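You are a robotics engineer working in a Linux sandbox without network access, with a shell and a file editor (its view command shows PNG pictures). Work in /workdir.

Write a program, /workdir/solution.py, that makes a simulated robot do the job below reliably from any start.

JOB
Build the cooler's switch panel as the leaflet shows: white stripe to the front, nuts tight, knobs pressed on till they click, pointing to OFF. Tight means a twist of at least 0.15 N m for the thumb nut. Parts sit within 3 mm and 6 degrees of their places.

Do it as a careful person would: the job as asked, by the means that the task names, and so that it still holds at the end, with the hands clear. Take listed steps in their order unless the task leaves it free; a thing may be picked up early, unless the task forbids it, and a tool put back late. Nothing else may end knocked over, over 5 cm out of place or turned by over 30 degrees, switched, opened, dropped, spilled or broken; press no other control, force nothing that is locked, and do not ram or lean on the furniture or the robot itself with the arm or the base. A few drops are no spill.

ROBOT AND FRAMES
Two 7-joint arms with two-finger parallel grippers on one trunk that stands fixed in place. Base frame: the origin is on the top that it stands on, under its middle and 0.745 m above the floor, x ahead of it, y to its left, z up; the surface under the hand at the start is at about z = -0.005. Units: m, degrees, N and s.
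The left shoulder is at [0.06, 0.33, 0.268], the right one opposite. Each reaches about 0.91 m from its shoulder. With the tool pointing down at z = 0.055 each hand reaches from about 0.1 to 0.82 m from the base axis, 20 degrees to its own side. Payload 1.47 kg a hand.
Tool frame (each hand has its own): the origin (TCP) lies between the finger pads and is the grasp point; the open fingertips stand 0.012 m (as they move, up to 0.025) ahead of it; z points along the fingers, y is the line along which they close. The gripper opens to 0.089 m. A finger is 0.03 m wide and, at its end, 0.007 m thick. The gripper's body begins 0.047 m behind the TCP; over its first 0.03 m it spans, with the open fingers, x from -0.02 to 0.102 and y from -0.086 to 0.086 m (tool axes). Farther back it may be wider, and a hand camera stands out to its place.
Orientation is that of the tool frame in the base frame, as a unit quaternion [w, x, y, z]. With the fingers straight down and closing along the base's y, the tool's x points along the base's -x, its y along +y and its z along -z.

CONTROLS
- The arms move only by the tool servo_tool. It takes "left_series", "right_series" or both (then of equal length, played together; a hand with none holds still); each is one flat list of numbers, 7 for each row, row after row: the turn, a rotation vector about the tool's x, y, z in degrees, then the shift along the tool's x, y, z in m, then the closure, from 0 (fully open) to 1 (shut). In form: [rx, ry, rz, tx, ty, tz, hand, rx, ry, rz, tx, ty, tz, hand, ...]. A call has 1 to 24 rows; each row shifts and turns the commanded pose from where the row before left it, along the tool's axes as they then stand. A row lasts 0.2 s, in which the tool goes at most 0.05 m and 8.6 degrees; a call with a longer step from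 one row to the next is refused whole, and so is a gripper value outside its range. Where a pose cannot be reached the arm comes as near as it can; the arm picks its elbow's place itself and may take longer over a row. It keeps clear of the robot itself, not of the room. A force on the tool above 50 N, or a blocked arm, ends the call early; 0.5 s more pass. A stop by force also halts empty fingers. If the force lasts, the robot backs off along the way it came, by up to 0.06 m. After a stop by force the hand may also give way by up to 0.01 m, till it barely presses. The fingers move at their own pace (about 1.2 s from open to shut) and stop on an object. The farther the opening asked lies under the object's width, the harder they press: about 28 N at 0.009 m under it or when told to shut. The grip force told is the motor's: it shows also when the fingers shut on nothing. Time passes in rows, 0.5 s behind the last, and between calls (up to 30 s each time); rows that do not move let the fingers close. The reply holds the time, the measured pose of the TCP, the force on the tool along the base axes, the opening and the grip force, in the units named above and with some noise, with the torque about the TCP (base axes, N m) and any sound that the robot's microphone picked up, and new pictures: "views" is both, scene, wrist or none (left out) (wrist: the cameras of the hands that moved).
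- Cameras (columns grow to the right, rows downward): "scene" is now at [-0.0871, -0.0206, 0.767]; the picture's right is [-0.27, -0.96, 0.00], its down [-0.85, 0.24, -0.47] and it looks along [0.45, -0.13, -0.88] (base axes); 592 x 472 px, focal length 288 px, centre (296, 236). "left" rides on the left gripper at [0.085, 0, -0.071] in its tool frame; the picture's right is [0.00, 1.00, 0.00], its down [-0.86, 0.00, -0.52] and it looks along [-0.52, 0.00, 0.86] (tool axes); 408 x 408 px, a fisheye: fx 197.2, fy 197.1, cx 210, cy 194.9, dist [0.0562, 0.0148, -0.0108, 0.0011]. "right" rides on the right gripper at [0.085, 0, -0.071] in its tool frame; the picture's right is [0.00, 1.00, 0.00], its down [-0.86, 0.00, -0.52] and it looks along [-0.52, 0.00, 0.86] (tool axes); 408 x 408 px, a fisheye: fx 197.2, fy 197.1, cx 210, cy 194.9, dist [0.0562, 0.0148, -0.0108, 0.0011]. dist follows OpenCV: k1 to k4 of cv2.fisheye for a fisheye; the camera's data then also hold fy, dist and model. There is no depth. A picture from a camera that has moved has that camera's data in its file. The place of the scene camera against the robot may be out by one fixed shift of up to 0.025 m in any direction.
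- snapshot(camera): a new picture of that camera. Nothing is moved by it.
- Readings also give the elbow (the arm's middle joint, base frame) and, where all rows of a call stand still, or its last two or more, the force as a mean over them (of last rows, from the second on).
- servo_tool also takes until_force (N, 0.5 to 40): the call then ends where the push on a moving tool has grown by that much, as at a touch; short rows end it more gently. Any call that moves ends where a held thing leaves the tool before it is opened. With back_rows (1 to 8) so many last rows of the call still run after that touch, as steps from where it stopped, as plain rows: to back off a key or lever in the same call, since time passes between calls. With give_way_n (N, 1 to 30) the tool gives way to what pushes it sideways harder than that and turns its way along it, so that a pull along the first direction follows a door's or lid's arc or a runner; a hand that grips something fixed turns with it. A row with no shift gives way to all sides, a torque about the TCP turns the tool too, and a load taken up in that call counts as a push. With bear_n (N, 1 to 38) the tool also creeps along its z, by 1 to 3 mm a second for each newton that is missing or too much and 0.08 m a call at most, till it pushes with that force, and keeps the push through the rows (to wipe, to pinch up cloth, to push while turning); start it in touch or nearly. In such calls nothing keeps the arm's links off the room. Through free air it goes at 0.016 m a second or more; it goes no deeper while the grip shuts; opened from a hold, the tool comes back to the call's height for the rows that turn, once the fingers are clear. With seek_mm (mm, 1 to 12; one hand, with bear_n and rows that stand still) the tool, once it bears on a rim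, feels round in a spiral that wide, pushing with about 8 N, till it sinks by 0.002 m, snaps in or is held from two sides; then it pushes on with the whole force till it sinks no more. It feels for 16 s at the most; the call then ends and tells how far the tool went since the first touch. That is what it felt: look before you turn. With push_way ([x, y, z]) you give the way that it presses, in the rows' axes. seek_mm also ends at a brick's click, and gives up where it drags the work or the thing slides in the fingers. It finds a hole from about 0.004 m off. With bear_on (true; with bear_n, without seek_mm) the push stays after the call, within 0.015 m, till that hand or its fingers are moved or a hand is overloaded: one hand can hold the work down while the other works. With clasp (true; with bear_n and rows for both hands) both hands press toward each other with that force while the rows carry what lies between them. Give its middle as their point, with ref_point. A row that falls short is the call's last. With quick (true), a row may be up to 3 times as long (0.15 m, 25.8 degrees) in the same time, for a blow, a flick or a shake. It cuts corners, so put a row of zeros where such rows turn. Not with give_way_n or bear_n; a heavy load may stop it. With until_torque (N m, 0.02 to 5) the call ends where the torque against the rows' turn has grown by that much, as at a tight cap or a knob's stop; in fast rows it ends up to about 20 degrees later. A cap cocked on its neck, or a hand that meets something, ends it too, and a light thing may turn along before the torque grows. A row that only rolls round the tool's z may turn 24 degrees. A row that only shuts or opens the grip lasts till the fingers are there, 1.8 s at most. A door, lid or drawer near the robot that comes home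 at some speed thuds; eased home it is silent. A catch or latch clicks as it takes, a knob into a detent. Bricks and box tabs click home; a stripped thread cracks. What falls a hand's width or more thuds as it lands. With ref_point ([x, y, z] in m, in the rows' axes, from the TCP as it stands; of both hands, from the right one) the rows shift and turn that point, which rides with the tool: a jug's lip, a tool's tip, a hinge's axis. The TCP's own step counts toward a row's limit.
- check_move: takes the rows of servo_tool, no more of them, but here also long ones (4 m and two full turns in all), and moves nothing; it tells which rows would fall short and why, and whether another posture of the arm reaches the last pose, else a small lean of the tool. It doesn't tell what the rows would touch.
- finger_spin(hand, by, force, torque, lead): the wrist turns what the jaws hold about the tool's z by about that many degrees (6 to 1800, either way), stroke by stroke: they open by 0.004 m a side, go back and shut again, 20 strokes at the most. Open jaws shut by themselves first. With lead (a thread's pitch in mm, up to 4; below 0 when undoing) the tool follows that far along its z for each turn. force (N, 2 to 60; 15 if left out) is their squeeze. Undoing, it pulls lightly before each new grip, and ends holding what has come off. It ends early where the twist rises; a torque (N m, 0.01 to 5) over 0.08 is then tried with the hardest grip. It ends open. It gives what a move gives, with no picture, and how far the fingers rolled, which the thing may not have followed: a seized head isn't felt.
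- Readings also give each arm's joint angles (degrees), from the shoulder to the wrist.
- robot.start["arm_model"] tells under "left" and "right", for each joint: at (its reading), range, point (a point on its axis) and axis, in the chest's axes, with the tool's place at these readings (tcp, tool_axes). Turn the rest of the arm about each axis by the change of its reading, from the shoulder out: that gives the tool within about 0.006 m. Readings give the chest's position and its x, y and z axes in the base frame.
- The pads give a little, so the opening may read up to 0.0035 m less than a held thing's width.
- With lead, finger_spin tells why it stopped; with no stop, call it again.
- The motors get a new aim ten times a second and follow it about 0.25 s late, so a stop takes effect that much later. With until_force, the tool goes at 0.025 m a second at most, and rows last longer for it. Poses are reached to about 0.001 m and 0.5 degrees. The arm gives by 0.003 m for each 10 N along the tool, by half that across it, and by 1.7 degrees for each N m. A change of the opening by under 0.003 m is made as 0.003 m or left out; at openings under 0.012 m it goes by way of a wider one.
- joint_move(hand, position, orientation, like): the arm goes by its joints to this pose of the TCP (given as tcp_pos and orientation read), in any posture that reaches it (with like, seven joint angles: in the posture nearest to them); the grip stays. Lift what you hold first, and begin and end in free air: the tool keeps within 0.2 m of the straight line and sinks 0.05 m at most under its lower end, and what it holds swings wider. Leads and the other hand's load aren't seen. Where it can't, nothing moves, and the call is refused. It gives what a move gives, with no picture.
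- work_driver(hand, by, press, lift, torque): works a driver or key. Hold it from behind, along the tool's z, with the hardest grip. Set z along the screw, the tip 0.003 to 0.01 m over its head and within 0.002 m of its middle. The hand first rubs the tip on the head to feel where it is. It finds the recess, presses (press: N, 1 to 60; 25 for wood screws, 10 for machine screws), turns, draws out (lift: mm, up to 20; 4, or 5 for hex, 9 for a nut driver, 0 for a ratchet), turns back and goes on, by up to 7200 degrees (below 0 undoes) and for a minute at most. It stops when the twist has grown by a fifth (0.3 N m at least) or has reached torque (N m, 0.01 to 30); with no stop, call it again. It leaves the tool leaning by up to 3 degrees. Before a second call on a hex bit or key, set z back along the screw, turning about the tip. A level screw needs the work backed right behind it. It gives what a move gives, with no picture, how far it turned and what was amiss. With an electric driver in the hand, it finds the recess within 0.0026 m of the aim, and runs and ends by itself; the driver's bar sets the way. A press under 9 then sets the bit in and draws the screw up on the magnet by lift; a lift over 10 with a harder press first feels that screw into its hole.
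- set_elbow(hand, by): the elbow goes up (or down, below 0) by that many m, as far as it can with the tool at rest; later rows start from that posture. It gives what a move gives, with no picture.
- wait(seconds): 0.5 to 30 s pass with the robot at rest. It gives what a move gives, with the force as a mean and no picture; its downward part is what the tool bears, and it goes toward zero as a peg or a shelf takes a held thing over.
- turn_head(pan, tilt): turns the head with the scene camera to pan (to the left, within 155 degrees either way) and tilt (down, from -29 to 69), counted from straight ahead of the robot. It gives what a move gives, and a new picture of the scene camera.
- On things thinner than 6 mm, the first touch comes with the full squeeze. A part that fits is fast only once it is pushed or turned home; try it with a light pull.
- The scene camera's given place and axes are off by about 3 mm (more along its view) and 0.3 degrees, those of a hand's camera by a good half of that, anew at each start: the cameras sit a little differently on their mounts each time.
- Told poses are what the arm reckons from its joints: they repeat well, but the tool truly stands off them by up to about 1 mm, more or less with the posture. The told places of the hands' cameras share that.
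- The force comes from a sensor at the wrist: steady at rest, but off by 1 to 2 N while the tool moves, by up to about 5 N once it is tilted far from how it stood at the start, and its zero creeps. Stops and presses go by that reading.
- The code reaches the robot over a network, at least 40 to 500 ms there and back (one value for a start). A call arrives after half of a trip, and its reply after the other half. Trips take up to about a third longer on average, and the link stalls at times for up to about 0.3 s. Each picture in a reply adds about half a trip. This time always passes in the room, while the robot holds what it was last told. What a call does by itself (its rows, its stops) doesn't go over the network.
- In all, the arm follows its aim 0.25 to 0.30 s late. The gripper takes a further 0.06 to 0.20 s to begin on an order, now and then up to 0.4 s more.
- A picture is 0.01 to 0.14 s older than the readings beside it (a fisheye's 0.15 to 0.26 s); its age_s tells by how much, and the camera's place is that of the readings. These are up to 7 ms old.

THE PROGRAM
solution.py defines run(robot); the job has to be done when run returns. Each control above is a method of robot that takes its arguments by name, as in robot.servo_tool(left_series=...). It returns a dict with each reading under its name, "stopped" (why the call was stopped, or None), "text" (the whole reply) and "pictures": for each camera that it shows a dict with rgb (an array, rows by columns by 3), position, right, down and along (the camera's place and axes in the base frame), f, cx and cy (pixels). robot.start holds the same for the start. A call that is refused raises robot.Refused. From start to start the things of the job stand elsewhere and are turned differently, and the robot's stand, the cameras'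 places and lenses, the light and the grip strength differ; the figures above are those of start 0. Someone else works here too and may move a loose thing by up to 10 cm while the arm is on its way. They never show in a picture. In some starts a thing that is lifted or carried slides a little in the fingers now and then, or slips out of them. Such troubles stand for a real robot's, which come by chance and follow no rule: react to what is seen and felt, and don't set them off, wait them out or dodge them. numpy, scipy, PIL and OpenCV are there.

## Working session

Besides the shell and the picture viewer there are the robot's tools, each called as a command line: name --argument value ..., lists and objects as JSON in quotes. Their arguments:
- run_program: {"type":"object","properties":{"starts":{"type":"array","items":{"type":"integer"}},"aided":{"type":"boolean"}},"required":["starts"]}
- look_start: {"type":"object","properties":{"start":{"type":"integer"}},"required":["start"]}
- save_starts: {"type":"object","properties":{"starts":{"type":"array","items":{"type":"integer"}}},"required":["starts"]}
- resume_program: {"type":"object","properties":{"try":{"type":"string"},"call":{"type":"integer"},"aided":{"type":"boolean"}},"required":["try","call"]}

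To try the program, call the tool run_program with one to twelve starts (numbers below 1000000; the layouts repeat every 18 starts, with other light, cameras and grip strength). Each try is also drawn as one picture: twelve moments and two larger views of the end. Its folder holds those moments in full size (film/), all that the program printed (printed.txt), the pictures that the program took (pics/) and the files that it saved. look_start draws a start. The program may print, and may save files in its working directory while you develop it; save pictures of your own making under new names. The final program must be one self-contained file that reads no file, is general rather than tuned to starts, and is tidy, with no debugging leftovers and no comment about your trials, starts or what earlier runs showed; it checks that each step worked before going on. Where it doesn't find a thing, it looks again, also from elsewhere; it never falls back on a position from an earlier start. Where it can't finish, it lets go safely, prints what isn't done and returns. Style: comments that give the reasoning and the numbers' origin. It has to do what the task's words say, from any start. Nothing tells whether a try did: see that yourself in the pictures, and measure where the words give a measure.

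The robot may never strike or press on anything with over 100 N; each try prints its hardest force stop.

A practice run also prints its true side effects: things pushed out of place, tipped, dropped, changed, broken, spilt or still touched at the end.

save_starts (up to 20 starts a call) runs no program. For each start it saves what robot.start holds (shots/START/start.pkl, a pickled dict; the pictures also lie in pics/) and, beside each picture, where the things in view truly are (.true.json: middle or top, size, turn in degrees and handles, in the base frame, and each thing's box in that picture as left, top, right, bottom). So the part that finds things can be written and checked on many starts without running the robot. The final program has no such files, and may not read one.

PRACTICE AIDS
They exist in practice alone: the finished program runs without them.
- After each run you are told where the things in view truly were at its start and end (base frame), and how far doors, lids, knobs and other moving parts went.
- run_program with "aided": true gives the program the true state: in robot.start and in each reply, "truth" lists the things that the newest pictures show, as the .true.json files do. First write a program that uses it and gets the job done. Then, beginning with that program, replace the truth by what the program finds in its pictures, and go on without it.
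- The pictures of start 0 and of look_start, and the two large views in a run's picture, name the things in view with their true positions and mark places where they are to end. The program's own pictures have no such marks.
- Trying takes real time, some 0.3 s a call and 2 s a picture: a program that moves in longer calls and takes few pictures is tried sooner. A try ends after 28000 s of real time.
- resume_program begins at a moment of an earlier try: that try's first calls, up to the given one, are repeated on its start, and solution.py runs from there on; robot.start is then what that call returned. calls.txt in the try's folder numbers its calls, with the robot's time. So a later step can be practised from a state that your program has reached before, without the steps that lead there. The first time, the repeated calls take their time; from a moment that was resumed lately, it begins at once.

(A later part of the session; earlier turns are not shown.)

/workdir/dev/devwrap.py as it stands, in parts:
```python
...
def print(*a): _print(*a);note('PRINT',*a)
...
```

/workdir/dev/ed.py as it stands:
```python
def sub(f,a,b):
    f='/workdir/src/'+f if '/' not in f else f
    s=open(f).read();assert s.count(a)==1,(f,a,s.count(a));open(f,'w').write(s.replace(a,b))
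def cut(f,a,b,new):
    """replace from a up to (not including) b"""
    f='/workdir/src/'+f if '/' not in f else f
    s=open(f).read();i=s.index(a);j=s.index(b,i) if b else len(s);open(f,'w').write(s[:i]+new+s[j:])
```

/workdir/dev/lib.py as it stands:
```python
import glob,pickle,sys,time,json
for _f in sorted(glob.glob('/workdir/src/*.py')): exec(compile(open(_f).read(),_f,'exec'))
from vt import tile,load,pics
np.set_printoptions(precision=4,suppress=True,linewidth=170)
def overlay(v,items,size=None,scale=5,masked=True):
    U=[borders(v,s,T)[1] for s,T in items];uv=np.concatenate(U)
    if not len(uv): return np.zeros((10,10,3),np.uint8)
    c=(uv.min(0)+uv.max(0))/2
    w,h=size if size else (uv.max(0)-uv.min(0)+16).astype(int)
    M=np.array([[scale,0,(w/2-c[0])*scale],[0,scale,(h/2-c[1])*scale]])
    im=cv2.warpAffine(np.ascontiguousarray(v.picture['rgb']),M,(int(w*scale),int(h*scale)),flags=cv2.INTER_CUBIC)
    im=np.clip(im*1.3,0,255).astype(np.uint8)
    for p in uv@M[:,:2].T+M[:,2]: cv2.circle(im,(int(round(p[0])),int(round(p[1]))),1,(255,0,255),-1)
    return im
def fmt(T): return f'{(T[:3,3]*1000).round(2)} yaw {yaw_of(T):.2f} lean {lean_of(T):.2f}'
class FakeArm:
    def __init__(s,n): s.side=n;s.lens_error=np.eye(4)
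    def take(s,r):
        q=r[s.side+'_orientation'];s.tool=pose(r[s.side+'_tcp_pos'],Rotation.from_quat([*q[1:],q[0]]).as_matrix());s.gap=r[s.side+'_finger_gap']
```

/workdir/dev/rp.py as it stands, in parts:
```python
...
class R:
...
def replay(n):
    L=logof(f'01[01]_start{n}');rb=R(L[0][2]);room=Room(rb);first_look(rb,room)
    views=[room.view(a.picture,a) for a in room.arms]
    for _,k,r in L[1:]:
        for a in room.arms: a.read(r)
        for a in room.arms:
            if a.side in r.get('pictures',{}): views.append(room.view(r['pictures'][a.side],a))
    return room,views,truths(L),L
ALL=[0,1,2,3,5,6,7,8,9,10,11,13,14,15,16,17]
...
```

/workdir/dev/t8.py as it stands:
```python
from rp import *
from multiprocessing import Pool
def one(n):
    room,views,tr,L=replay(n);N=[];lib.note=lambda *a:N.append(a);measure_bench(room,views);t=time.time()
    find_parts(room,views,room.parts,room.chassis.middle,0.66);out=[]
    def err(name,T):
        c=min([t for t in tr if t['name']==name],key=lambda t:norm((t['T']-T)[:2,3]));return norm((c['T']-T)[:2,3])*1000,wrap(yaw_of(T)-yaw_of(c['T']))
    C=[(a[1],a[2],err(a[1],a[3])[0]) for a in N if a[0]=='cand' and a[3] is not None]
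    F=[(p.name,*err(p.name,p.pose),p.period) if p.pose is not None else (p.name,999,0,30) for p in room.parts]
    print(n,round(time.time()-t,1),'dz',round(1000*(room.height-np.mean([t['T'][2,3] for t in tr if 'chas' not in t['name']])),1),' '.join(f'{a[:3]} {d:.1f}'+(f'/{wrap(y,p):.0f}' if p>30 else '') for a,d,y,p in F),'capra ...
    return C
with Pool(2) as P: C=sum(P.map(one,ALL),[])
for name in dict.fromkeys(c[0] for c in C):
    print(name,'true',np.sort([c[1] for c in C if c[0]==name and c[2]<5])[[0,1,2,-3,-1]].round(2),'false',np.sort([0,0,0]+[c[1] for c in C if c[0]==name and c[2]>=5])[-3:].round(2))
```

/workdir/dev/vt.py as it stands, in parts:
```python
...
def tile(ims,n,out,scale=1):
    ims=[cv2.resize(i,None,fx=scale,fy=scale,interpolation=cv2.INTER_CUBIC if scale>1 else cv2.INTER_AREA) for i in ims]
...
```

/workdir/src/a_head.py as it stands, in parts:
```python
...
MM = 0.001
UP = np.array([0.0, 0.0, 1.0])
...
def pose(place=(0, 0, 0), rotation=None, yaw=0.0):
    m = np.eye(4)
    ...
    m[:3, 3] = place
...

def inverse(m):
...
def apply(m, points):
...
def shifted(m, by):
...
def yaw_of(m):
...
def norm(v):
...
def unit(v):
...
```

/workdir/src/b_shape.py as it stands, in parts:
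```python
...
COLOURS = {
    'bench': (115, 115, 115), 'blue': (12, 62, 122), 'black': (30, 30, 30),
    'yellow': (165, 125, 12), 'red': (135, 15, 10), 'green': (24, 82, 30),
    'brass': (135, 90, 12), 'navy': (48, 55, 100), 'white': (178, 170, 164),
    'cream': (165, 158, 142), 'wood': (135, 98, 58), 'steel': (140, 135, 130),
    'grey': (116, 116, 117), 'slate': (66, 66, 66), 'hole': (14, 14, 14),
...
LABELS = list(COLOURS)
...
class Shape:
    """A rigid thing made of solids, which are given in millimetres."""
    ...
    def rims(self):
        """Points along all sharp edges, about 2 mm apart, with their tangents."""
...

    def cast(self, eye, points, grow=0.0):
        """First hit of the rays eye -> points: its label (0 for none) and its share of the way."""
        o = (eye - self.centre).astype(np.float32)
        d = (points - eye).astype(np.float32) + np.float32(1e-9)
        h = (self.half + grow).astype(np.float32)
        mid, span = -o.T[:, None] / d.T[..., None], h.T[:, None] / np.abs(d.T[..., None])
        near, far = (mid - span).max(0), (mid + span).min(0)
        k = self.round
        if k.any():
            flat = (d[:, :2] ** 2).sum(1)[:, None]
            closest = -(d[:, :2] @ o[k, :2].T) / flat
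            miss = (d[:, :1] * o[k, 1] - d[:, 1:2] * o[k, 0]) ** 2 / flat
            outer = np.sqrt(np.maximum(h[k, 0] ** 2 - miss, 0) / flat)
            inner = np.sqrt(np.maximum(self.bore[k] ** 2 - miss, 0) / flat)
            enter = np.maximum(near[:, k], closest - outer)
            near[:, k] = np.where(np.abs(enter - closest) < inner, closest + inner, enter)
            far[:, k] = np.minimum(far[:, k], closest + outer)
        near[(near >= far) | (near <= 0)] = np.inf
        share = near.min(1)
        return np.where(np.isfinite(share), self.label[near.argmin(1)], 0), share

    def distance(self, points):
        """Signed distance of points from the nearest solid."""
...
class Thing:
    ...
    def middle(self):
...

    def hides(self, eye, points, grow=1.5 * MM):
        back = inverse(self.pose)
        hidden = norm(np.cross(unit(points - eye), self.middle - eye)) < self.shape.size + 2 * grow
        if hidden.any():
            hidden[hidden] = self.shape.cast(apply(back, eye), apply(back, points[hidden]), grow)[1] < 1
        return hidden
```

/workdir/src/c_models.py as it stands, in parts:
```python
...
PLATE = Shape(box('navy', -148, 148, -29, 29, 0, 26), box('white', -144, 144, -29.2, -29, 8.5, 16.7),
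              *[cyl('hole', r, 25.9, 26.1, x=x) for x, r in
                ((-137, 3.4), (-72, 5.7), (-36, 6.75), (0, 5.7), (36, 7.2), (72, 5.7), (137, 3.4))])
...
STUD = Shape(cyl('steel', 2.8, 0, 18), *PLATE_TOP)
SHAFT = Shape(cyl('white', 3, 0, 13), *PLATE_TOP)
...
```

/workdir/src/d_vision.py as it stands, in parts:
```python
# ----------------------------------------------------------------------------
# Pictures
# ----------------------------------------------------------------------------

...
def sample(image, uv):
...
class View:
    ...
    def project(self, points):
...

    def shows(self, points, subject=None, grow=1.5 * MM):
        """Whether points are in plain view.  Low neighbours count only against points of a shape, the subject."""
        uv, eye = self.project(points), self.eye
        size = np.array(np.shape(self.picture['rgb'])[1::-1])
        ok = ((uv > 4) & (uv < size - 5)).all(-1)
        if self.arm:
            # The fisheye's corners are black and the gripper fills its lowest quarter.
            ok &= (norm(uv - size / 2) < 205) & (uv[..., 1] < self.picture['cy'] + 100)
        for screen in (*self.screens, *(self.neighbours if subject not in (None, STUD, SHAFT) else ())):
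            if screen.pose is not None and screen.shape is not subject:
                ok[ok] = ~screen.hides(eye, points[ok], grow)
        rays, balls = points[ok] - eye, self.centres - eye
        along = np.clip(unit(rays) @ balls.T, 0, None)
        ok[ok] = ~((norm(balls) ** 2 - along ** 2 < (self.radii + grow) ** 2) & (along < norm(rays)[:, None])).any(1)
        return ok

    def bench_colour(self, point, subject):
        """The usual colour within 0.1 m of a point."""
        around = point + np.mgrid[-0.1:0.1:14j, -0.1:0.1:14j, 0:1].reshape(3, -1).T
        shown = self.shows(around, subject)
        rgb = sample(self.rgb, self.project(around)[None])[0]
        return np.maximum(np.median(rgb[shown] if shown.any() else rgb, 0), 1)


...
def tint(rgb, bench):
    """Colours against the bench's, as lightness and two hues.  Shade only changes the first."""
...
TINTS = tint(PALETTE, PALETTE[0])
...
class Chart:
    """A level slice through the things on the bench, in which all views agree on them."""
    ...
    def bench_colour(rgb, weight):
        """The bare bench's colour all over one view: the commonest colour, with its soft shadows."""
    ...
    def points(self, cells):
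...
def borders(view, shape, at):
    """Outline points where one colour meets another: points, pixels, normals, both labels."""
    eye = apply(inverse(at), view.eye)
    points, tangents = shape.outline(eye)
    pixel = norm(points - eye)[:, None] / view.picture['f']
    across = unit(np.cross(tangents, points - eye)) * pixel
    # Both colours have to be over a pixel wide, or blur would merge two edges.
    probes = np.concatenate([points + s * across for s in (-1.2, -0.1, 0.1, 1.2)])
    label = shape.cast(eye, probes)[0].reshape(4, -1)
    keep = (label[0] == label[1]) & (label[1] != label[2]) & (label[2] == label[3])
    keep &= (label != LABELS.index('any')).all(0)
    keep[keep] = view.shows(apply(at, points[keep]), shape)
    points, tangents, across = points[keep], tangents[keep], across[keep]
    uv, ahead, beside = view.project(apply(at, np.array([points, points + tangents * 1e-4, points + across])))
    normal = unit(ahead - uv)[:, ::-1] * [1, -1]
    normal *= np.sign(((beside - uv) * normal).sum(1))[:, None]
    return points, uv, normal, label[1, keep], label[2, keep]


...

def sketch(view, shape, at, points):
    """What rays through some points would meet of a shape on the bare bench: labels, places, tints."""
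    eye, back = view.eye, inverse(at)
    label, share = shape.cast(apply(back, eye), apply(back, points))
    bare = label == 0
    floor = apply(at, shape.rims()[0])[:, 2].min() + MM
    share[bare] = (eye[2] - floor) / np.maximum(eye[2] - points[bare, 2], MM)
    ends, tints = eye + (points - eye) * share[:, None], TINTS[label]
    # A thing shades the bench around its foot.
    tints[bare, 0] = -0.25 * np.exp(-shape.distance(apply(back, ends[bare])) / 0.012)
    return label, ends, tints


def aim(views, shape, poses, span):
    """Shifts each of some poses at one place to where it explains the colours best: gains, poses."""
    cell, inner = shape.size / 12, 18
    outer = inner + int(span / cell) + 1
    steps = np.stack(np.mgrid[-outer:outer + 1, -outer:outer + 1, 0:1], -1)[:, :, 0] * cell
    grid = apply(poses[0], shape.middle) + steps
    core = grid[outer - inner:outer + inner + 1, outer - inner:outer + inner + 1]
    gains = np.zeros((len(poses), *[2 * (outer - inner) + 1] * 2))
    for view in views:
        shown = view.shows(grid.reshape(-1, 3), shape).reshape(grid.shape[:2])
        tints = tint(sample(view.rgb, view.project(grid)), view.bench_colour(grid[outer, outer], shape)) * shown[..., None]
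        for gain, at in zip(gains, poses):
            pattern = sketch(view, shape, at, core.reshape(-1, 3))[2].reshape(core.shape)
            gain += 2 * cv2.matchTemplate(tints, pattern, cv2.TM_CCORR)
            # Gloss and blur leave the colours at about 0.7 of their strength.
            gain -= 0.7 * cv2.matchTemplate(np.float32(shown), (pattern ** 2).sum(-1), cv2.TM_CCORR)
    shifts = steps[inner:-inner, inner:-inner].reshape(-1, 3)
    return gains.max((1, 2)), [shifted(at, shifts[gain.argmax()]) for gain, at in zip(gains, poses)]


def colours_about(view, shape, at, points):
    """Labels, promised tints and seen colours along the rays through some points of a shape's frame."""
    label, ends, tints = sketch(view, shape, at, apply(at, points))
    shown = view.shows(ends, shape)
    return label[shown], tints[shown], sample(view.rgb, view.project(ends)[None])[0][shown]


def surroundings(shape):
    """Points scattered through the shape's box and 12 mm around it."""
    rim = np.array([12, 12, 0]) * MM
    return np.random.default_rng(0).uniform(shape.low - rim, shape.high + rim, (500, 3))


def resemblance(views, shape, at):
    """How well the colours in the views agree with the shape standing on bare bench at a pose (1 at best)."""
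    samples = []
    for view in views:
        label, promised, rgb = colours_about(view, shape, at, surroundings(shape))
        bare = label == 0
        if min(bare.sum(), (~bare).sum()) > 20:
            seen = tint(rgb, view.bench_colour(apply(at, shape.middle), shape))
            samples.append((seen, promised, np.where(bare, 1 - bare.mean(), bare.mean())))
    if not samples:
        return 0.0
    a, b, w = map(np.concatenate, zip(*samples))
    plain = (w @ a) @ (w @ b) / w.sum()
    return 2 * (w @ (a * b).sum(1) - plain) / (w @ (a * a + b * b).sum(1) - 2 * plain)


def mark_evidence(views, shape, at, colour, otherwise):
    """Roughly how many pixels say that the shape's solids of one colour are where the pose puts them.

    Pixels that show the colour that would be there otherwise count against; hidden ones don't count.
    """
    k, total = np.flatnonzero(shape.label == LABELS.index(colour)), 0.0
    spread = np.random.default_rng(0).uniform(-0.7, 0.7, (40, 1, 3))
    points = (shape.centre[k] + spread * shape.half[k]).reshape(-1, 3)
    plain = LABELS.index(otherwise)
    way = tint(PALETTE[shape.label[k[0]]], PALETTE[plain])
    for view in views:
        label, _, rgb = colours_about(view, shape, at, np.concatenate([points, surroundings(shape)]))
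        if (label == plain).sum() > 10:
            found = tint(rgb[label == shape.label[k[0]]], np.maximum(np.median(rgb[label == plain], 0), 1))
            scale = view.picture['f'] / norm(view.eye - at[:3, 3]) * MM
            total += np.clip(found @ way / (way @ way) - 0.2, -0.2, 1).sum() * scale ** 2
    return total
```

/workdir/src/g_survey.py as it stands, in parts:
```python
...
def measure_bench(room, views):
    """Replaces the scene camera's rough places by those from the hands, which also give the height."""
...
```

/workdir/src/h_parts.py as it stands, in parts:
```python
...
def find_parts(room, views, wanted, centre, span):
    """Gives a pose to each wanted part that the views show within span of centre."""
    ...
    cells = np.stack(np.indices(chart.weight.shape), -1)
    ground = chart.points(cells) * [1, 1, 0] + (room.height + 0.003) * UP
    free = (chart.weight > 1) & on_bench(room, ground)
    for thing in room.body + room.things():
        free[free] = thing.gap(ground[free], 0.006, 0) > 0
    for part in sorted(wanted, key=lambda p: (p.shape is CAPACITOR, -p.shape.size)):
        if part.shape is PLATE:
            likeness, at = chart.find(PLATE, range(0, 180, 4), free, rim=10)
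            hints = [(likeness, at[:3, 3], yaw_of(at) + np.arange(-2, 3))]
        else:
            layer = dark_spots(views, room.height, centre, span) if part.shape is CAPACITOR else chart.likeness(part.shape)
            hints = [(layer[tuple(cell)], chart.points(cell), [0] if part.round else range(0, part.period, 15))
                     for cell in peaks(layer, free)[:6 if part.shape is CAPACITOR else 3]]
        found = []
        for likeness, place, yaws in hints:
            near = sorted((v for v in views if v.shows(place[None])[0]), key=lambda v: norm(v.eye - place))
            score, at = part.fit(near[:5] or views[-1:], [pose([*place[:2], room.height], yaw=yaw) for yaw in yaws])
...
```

View /tmp/a.png

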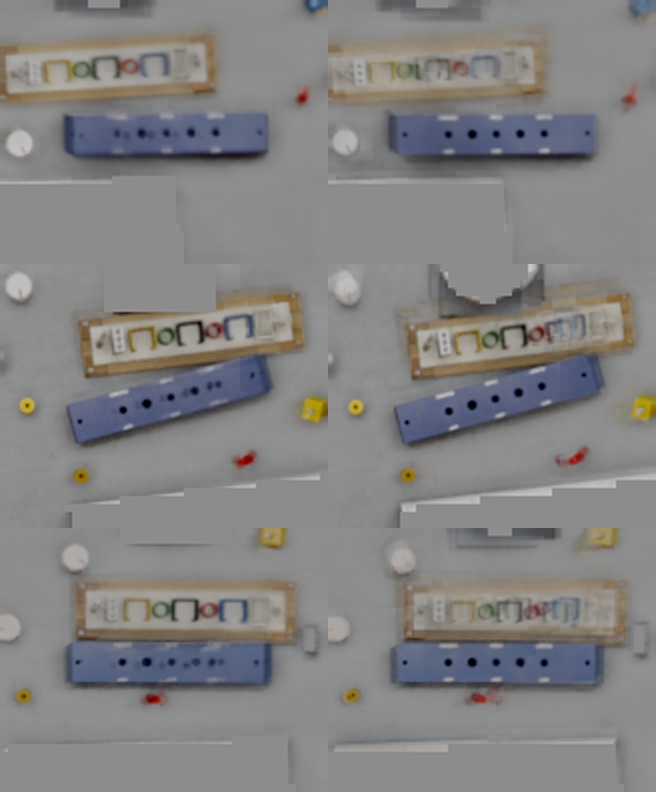

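```bash
cd /workdir/dev && cp -r ../src /tmp/src_v012 && cat > /tmp/e.py <<'E'
import sys;sys.path.insert(0,'/workdir/dev')
from ed import *
cut('b_shape.py',"    def hides(self, eye",None,'''    def cast(self, eye, points, grow=0.0):
        """Like Shape.cast, in the base frame."""
        label, share = np.zeros(len(points), int), np.full(len(points), np.inf)
        way = self.middle - eye
        near = way @ way - (unit(points - eye) @ way) ** 2 < (self.shape.size + 2 * grow) ** 2
        if near.any():
            back = inverse(self.pose)
            label[near], share[near] = self.shape.cast(apply(back, eye), apply(back, points[near]), grow)
        return label, share


''')
sub('d_vision.py','''        for screen in (*self.screens, *(self.neighbours if subject not in (None, STUD, SHAFT) else ())):
            if screen.pose is not None and screen.shape is not subject:
                ok[ok] = ~screen.hides(eye, points[ok], grow)
''','''        for screen in (*self.screens, *self.around(subject)):
            if screen.pose is not None and screen.shape is not subject:
                ok[ok] = screen.cast(eye, points[ok], grow)[1] >= 1
''')
sub('d_vision.py','''    def shows(self, points, subject=None, grow=1.5 * MM):
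        """Whether points are in plain view.  Low neighbours count only against points of a shape, the subject."""
''','''    def around(self, subject):
        """The low things that may stand before or behind a shape, the subject."""
        return [thing for thing in self.neighbours
                if subject not in (None, STUD, SHAFT, thing.shape) and thing.pose is not None]

    def backdrop(self, points, subject):
        """The colour labels along the rays through some points, if the subject were not there."""
        labels, nearest = np.zeros(len(points), int), np.full(len(points), np.inf)
        for thing in self.around(subject):
            label, share = thing.cast(self.eye, points)
            labels, nearest = np.where(share < nearest, label, labels), np.minimum(share, nearest)
        return labels

    def shows(self, points, subject=None, grow=1.5 * MM):
        """Whether points, which may be those of a subject, are in plain view."""
''')
sub('d_vision.py','''    label = shape.cast(eye, probes)[0].reshape(4, -1)
''','''    label = shape.cast(eye, probes)[0]
    label[label == 0] = view.backdrop(apply(at, probes[label == 0]), shape)
    label = label.reshape(4, -1)
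''')
cut('d_vision.py','def sketch(','def surroundings','''def sketch(view, shape, at, points):
    """What rays through some points would meet of a shape on the bare bench: labels, places, tints."""
    eye, back = view.eye, inverse(at)
    label, share = shape.cast(apply(back, eye), apply(back, points))
    bare = label == 0
    floor = apply(at, shape.rims()[0])[:, 2].min() + 2 * MM
    share[bare] = (eye[2] - floor) / np.maximum(eye[2] - points[bare, 2], MM)
    ends, tints = eye + (points - eye) * share[:, None], TINTS[label]
    # A thing shades the bench around its foot.
    tints[bare, 0] = -0.25 * np.exp(-shape.distance(apply(back, ends[bare])) / 0.012)
    return label, ends, tints


def aim(views, shape, poses, span):
    """Shifts each of some poses at one place to where it explains the colours best: gains, poses."""
    cell, inner = shape.size / 12, 18
    outer = inner + int(span / cell) + 1
    steps = np.stack(np.mgrid[-outer:outer + 1, -outer:outer + 1, 0:1], -1)[:, :, 0] * cell
    grid = apply(poses[0], shape.middle) + steps
    core = grid[outer - inner:outer + inner + 1, outer - inner:outer + inner + 1]
    gains = np.zeros((len(poses), *[2 * (outer - inner) + 1] * 2))
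    for view in views:
        seen = tint(sample(view.rgb, view.project(grid)), view.bench_colour(grid[outer, outer], shape))
        behind = TINTS[view.backdrop(grid.reshape(-1, 3), shape)].reshape(grid.shape)
        # The gain is the drop in squared error.  Gloss and blur leave the colours at about 0.7 of their strength.
        layers = np.dstack([2 * seen, np.full(grid.shape[:2], -0.7), ((0.7 * behind - 2 * seen) * behind).sum(-1)])
        layers *= view.shows(grid.reshape(-1, 3), shape).reshape(*grid.shape[:2], 1)
        for gain, at in zip(gains, poses):
            label, _, tints = sketch(view, shape, at, core.reshape(-1, 3))
            patterns = np.c_[tints, (tints ** 2).sum(1), label > 0].reshape(*core.shape[:2], 5)
            gain += sum(cv2.matchTemplate(np.float32(layers[..., k]), np.float32(patterns[..., k]), cv2.TM_CCORR)
                        for k in range(5))
    shifts = steps[inner:-inner, inner:-inner].reshape(-1, 3)
    return gains.max((1, 2)), [shifted(at, shifts[gain.argmax()]) for gain, at in zip(gains, poses)]


def colours_about(view, shape, at, points):
    """Labels, promised tints, the backdrop's tints and seen colours along rays through points of a shape's frame."""
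    label, ends, tints = sketch(view, shape, at, apply(at, points))
    shown, behind = view.shows(ends, shape), TINTS[view.backdrop(ends, shape)]
    return label[shown], tints[shown], behind[shown], sample(view.rgb, view.project(ends)[None])[0][shown]


''')
cut('d_vision.py','def resemblance(','    if not samples','''def resemblance(views, shape, at):
    """How well the shape at a pose explains what the views show beyond the backdrop (1 at best)."""
    samples = []
    for view in views:
        label, promised, behind, rgb = colours_about(view, shape, at, surroundings(shape))
        bare = label == 0
        if min(bare.sum(), (~bare).sum()) > 20:
            seen = tint(rgb, view.bench_colour(apply(at, shape.middle), shape))
            weight = np.where(bare, 1 - bare.mean(), bare.mean())
            samples.append((seen - behind, promised - behind * ~bare[:, None], weight))
''')
sub('d_vision.py',"label, _, rgb = colours_about","label, _, _, rgb = colours_about")
cut('d_vision.py','    def bench_colour(self, point','\n\n# ------','''    def bench_colour(self, point, subject):
        """The usual colour of the bare bench within 0.1 m of a point."""
        around = point + np.mgrid[-0.1:0.1:14j, -0.1:0.1:14j, 0:1].reshape(3, -1).T
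        shown = self.shows(around, subject) & (self.backdrop(around, subject) == 0)
        rgb = sample(self.rgb, self.project(around)[None])[0]
        return np.maximum(np.median(rgb[shown] if shown.any() else rgb, 0), 1)
''')
sub('h_parts.py',"yaw_of(at) + np.arange(-2, 3))","yaw_of(at) + np.arange(-7, 8))")
E
python /tmp/e.py && time python t8.py
```

```text
2 11.4 dz -1.1 yel 0.6/1 bla 0.6/0 blu 0.7/-1 fus 0.8 pil 0.6 cap 0.4/-0 fac 0.4/-0 thu 0.6 thu 0.8 poi 0.7/-3 poi 1.3/-2 poi 1.1/-2 caprank [0]
0 13.6 dz -1.5 yel 0.8/-1 bla 0.6/-1 blu 0.9/1 fus 0.0 pil 0.3 cap 0.2/-2 fac 0.7/0 thu 0.3 thu 0.3 poi 0.8/-2 poi 0.2/2 poi 0.3/0 caprank [0]
3 12.6 dz -1.6 yel 0.7/-3 bla 0.5/-1 blu 0.7/-0 fus 0.8 pil 0.5 cap 0.7/0 fac 0.4/-0 thu 0.5 thu 0.4 poi 0.7/-0 poi 1.2/-4 poi 0.6/0 caprank [0]
1 15.8 dz -1.2 yel 1.7/-4 bla 1.1/0 blu 1.0/1 fus 0.6 pil 0.3 cap 999.0 fac 999.0 thu 0.2 thu 0.5 poi 1.3/-4 poi 1.1/-1 poi 0.8/0 caprank []
5 12.6 dz -1.0 yel 0.9/4 bla 1.1/0 blu 0.1/1 fus 0.5 pil 0.9 cap 292.7/41 fac 0.6/0 thu 0.7 thu 0.6 poi 0.8/-2 poi 0.7/-1 poi 0.7/-0 caprank [0]
7 14.1 dz -1.6 yel 0.5/-8 bla 0.7/-3 blu 0.4/0 fus 0.3 pil 0.9 cap 0.8/2 fac 0.8/-0 thu 0.9 thu 0.4 poi 0.9/-2 poi 1.7/-4 poi 1.0/1 caprank [0]
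6 12.9 dz -1.0 yel 1.5/-2 bla 1.7/-1 blu 1.8/-1 fus 2.3 pil 1.2 cap 1.7/-1 fac 1.1/0 thu 1.0 thu 0.8 poi 0.7/-1 poi 0.5/0 poi 0.5/-2 caprank [0]
8 13.5 dz -1.2 yel 0.9/-0 bla 1.3/2 blu 1.6/-1 fus 1.0 pil 1.0 cap 0.7/-0 fac 1.1/0 thu 1.1 thu 2.4 poi 0.3/-2 poi 0.1/1 poi 0.7/2 caprank [0]
9 10.6 dz -1.5 yel 0.7/0 bla 0.5/-0 blu 0.7/-0 fus 0.5 pil 0.4 cap 0.6/0 fac 1.1/0 thu 1.3 thu 0.6 poi 0.3/-3 poi 0.2/-4 poi 0.9/-1 caprank [0]
11 11.2 dz -2.9 yel 0.6/1 bla 0.7/0 blu 1.0/0 fus 0.5 pil 1.0 cap 0.6/1 fac 0.4/0 thu 0.6 thu 0.5 poi 1.2/-4 poi 0.9/0 poi 0.9/-2 caprank [0]
10 11.9 dz -2.4 yel 0.4/1 bla 0.4/-1 blu 0.7/1 fus 1.4 pil 1.6 cap 0.3/-1 fac 0.9/0 thu 1.1 thu 0.9 poi 0.4/-2 poi 0.2/-2 poi 0.7/-1 caprank [0]
13 13.2 dz -1.3 yel 0.6/0 bla 1.0/-1 blu 0.2/0 fus 0.3 pil 0.6 cap 0.6/0 fac 0.7/0 thu 1.1 thu 1.3 poi 0.7/-1 poi 1.6/-0 poi 1.5/1 caprank [0]
14 14.3 dz -1.8 yel 1.2/-2 bla 1.0/1 blu 0.6/3 fus 0.8 pil 0.7 cap 1.3/1 fac 0.3/-0 thu 0.7 thu 0.9 poi 0.8/-4 poi 0.6/-0 poi 0.9/-1 caprank [0]
16 10.9 dz -1.0 yel 0.6/1 bla 0.7/-0 blu 1.0/-1 fus 1.0 pil 0.6 cap 0.4/1 fac 0.3/-0 thu 0.4 thu 0.4 poi 0.5/1 poi 0.7/-4 poi 0.7/-2 caprank [0]
15 10.8 dz -1.4 yel 0.3/0 bla 0.3/0 blu 0.3/0 fus 0.4 pil 0.6 cap 0.4/1 fac 0.3/-0 thu 0.4 thu 0.2 poi 1.4/-2 poi 0.9/-1 poi 1.1/-3 caprank [0]
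17 13.3 dz -1.2 yel 1.3/-1 bla 0.7/-1 blu 1.2/0 fus 0.5 pil 0.3 cap 2.0/-1 fac 1.0/1 thu 0.5 thu 0.8 poi 0.4/0 poi 1.2/3 poi 1.0/-1 caprank [0]
face plate true [0.23 0.28 0.29 0.55 0.64] false [0.   0.   0.12]
yellow switch true [0.38 0.41 0.46 0.63 0.75] false [0.07 0.07 0.09]
black switch true [0.47 0.53 0.58 0.75 0.8 ] false [0.1  0.15 0.29]
blue switch true [0.37 0.4  0.41 0.58 0.61] false [0.08 0.08 0.12]
pointer knob true [0.39 0.39 0.43 0.64 0.7 ] false [0.05 0.06 0.47]
fuse holder true [0.46 0.57 0.57 0.67 0.73] false [0.   0.02 0.09]
pilot lamp true [0.45 0.47 0.58 0.69 0.71] false [0.18 0.19 0.23]
thumb nut true [0.45 0.45 0.52 0.72 0.83] false [0.   0.02 0.02]
capacitor true [0.21 0.31 0.31 0.54 0.56] false [0.19 0.26 0.34]
real	2m22.229s
user	4m37.023s
sys	0m0.433s
```

```bash
cd /workdir/dev && cat > t19.py <<'E'
from rp import *
ims=[]
def show(t): return np.clip(np.dstack([t[...,0]+t[...,1]/2+t[...,2]/3,t[...,0]-t[...,1]/2+t[...,2]/3,t[...,0]-2*t[...,2]/3])*100+140,0,255).astype(np.uint8)
for n in (1,5):
    room,views,tr,L=replay(n);measure_bench(room,views);N=[];lib.note=lambda *a:N.append(a)
    find_parts(room,views,room.parts,room.chassis.middle,0.66)
    ch=Chart(views,room.height+0.016,room.chassis.middle,(0.66,0.66));im=np.ascontiguousarray(show(ch.tints))
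    for a in N:
        if a[0]=='cand' and a[1] in('face plate','capacitor'):
            print(n,a[1],round(a[2],2),fmt(a[3]),round(a[4],2));c=((a[3][:3,3]-ch.corner)/ch.CELL)[1::-1].astype(int);cv2.circle(im,tuple(map(int,c)),10,(255,0,255),1)
    ims.append(im)
tile(ims,2,'/tmp/a.png',1.5)
E
python t19.py
```

```text
1 face plate 0.12 [332.39 423.86  -2.17] yaw 90.44 lean 0.00 0.53
1 capacitor 0.02 [356.68 359.73  -2.17] yaw 0.78 lean 0.00 1.31
1 capacitor 0.12 [ 87.71 438.04  -2.17] yaw 151.35 lean 0.00 1.12
1 capacitor 0.04 [298.56 359.18  -2.17] yaw 169.69 lean 0.00 0.99
1 capacitor 0.05 [343.6  420.86  -2.17] yaw 2.79 lean 0.00 0.97
1 capacitor -0.01 [-169.11  610.91   -2.17] yaw 55.23 lean 0.00 0.88
1 capacitor 0.05 [342.45 542.    -2.17] yaw 1.53 lean 0.00 0.73
5 face plate 0.38 [ 480.64 -149.52  -10.96] yaw 138.44 lean 0.00 0.69
5 capacitor 0.21 [311.27  37.89 -10.96] yaw 6.10 lean 0.00 1.41
5 capacitor 0.08 [ 48.09  -3.   -10.96] yaw -14.33 lean 0.00 0.99
5 capacitor 0.05 [ 772.31 -136.28  -10.96] yaw 136.10 lean 0.00 0.92
5 capacitor 0.34 [ 491.98 -193.6   -10.96] yaw 48.89 lean 0.00 0.89
5 capacitor 0.05 [ 573.86 -204.16  -10.96] yaw 79.24 lean 0.00 0.86
5 capacitor 0.08 [ 716.34 -193.86  -10.96] yaw 136.05 lean 0.00 0.85
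```

View /tmp/a.png

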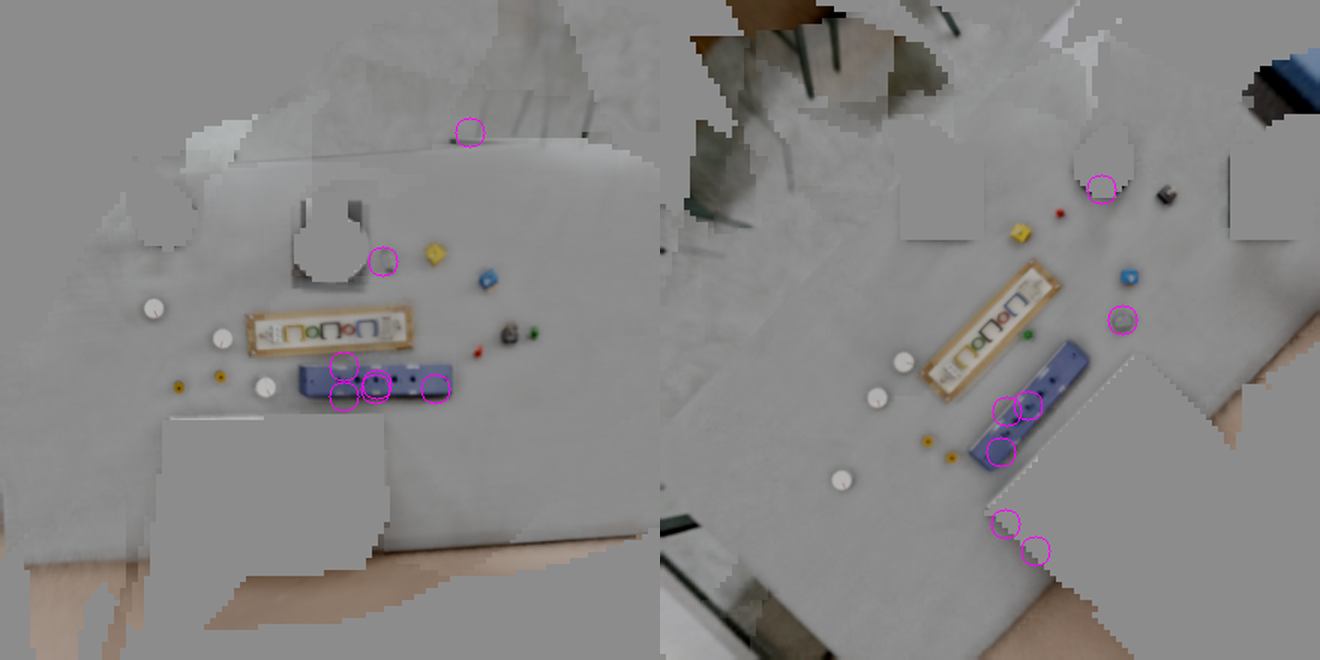

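```bash
cd /workdir/dev && cat > t20.py <<'E'
from rp import *
from collections import defaultdict
from multiprocessing import Pool
def one(n):
    C=defaultdict(list)
    room,views,tr,L=replay(n);measure_bench(room,views);t2=list(tr)
    for p in room.parts:
        c=[t for t in t2 if t['name']==p.name][0];t2=[t for t in t2 if t is not c];p.pose=c['T'].copy();p.pose[2,3]=room.height
    for p in room.parts+[room.chassis]:
        for v in sorted(views,key=lambda v:norm(v.eye-p.middle))[:5]:
            pts=np.random.uniform(p.shape.low,p.shape.high,(1500,3));label,ends,_=sketch(v,p.shape,p.pose,apply(p.pose,pts))
            ok=v.shows(ends,p.shape)&(label>0);top=p.shape.distance(apply(inverse(p.pose),ends+0.0004*UP))>0.0002
            rgb=sample(v.rgb,v.project(ends)[None])[0]/v.bench_colour(p.middle,p.shape)*115
            for l in set(label[ok]):
                for t in (0,1):
                    m=ok&(label==l)&(top==t)
                    if m.sum()>40: C[p.name,LABELS[l],t].append(np.median(rgb[m],0))
    if n==1:
        P=room.parts[6];near=sorted((v for v in views if v.shows(P.middle[None])[0]),key=lambda v:norm(v.eye-P.middle));print(fmt(P.pose))
        tile([overlay(v,[(PLATE,P.pose)],(260,200),2) for v in near[:4]],2,'/tmp/a.png')
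    return C
with Pool(2) as P: R=P.map(one,ALL)
for k in R[0].keys()|R[1].keys():
    a=np.array(sum((r[k] for r in R),[]))
    if len(a)>10: print(k,len(a),np.median(a,0).round(),a.std(0).round(),COLOURS[k[1]])
E
python t20.py | sort
```

```text
('black switch', 'black', 0) 61 [26. 24. 23.] [12. 11.  9.] (30, 30, 30)
('black switch', 'black', 1) 65 [35. 33. 33.] [12. 12. 13.] (30, 30, 30)
('black switch', 'brass', 1) 39 [97. 76. 47.] [35. 31. 21.] (135, 90, 12)
('black switch', 'white', 0) 49 [114. 109. 105.] [23. 24. 25.] (178, 170, 164)
('black switch', 'white', 1) 28 [143. 138. 134.] [16. 16. 16.] (178, 170, 164)
('blue switch', 'blue', 0) 62 [30. 51. 80.] [12. 15. 25.] (12, 62, 122)
('blue switch', 'blue', 1) 67 [ 35.  70. 111.] [12.  8.  7.] (12, 62, 122)
('blue switch', 'brass', 1) 53 [71. 61. 48.] [28. 22. 16.] (135, 90, 12)
('blue switch', 'white', 0) 43 [119. 120. 128.] [23. 24. 25.] (178, 170, 164)
('blue switch', 'white', 1) 34 [146. 147. 157.] [13. 13. 14.] (178, 170, 164)
('capacitor', 'grey', 1) 71 [93. 94. 97.] [6. 6. 7.] (116, 116, 117)
('capacitor', 'slate', 0) 72 [67. 68. 70.] [18. 19. 20.] (66, 66, 66)
('chassis', 'any', 1) 59 [106.  92.  72.] [7. 7. 8.] (115, 115, 115)
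('chassis', 'cream', 0) 62 [112. 111. 103.] [13. 14. 15.] (165, 158, 142)
('chassis', 'cream', 1) 78 [145. 146. 139.] [14. 18. 26.] (165, 158, 142)
('chassis', 'wood', 1) 79 [115.  94.  67.] [8. 8. 8.] (135, 98, 58)
('face plate', 'hole', 1) 67 [20. 26. 43.] [ 9. 10. 12.] (14, 14, 14)
('face plate', 'navy', 0) 48 [62. 66. 83.] [25. 23. 23.] (48, 55, 100)
('face plate', 'navy', 1) 79 [ 72.  82. 111.] [15. 13.  4.] (48, 55, 100)
('fuse holder', 'green', 0) 62 [26. 54. 27.] [ 9. 15.  9.] (24, 82, 30)
('fuse holder', 'green', 1) 62 [49. 82. 49.] [ 8. 11.  8.] (24, 82, 30)
('pilot lamp', 'red', 0) 66 [84. 18. 16.] [19.  7.  7.] (135, 15, 10)
('pilot lamp', 'red', 1) 66 [116.  34.  29.] [18. 13. 14.] (135, 15, 10)
('pointer knob', 'flank', 0) 185 [118. 114. 111.] [23. 24. 24.] (118, 112, 106)
('pointer knob', 'red', 1) 22 [150. 130. 126.] [10. 13. 13.] (135, 15, 10)
('pointer knob', 'white', 0) 18 [158. 151. 146.] [15. 14. 14.] (178, 170, 164)
('pointer knob', 'white', 1) 200 [176. 172. 169.] [14. 14. 14.] (178, 170, 164)
('thumb nut', 'brass', 0) 130 [79. 60. 32.] [15. 14. 13.] (135, 90, 12)
('thumb nut', 'brass', 1) 133 [108.  73.  16.] [28. 25. 14.] (135, 90, 12)
('thumb nut', 'hole', 1) 128 [77. 43.  1.] [22. 19.  6.] (14, 14, 14)
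('yellow switch', 'brass', 1) 53 [96. 75. 33.] [31. 28. 24.] (135, 90, 12)
('yellow switch', 'white', 0) 47 [138. 124. 104.] [19. 20. 21.] (178, 170, 164)
('yellow switch', 'white', 1) 30 [166. 149. 119.] [12. 11. 11.] (178, 170, 164)
('yellow switch', 'yellow', 0) 67 [113.  87.  21.] [23. 20. 11.] (165, 125, 12)
('yellow switch', 'yellow', 1) 68 [152. 121.  34.] [11.  7. 18.] (165, 125, 12)
```

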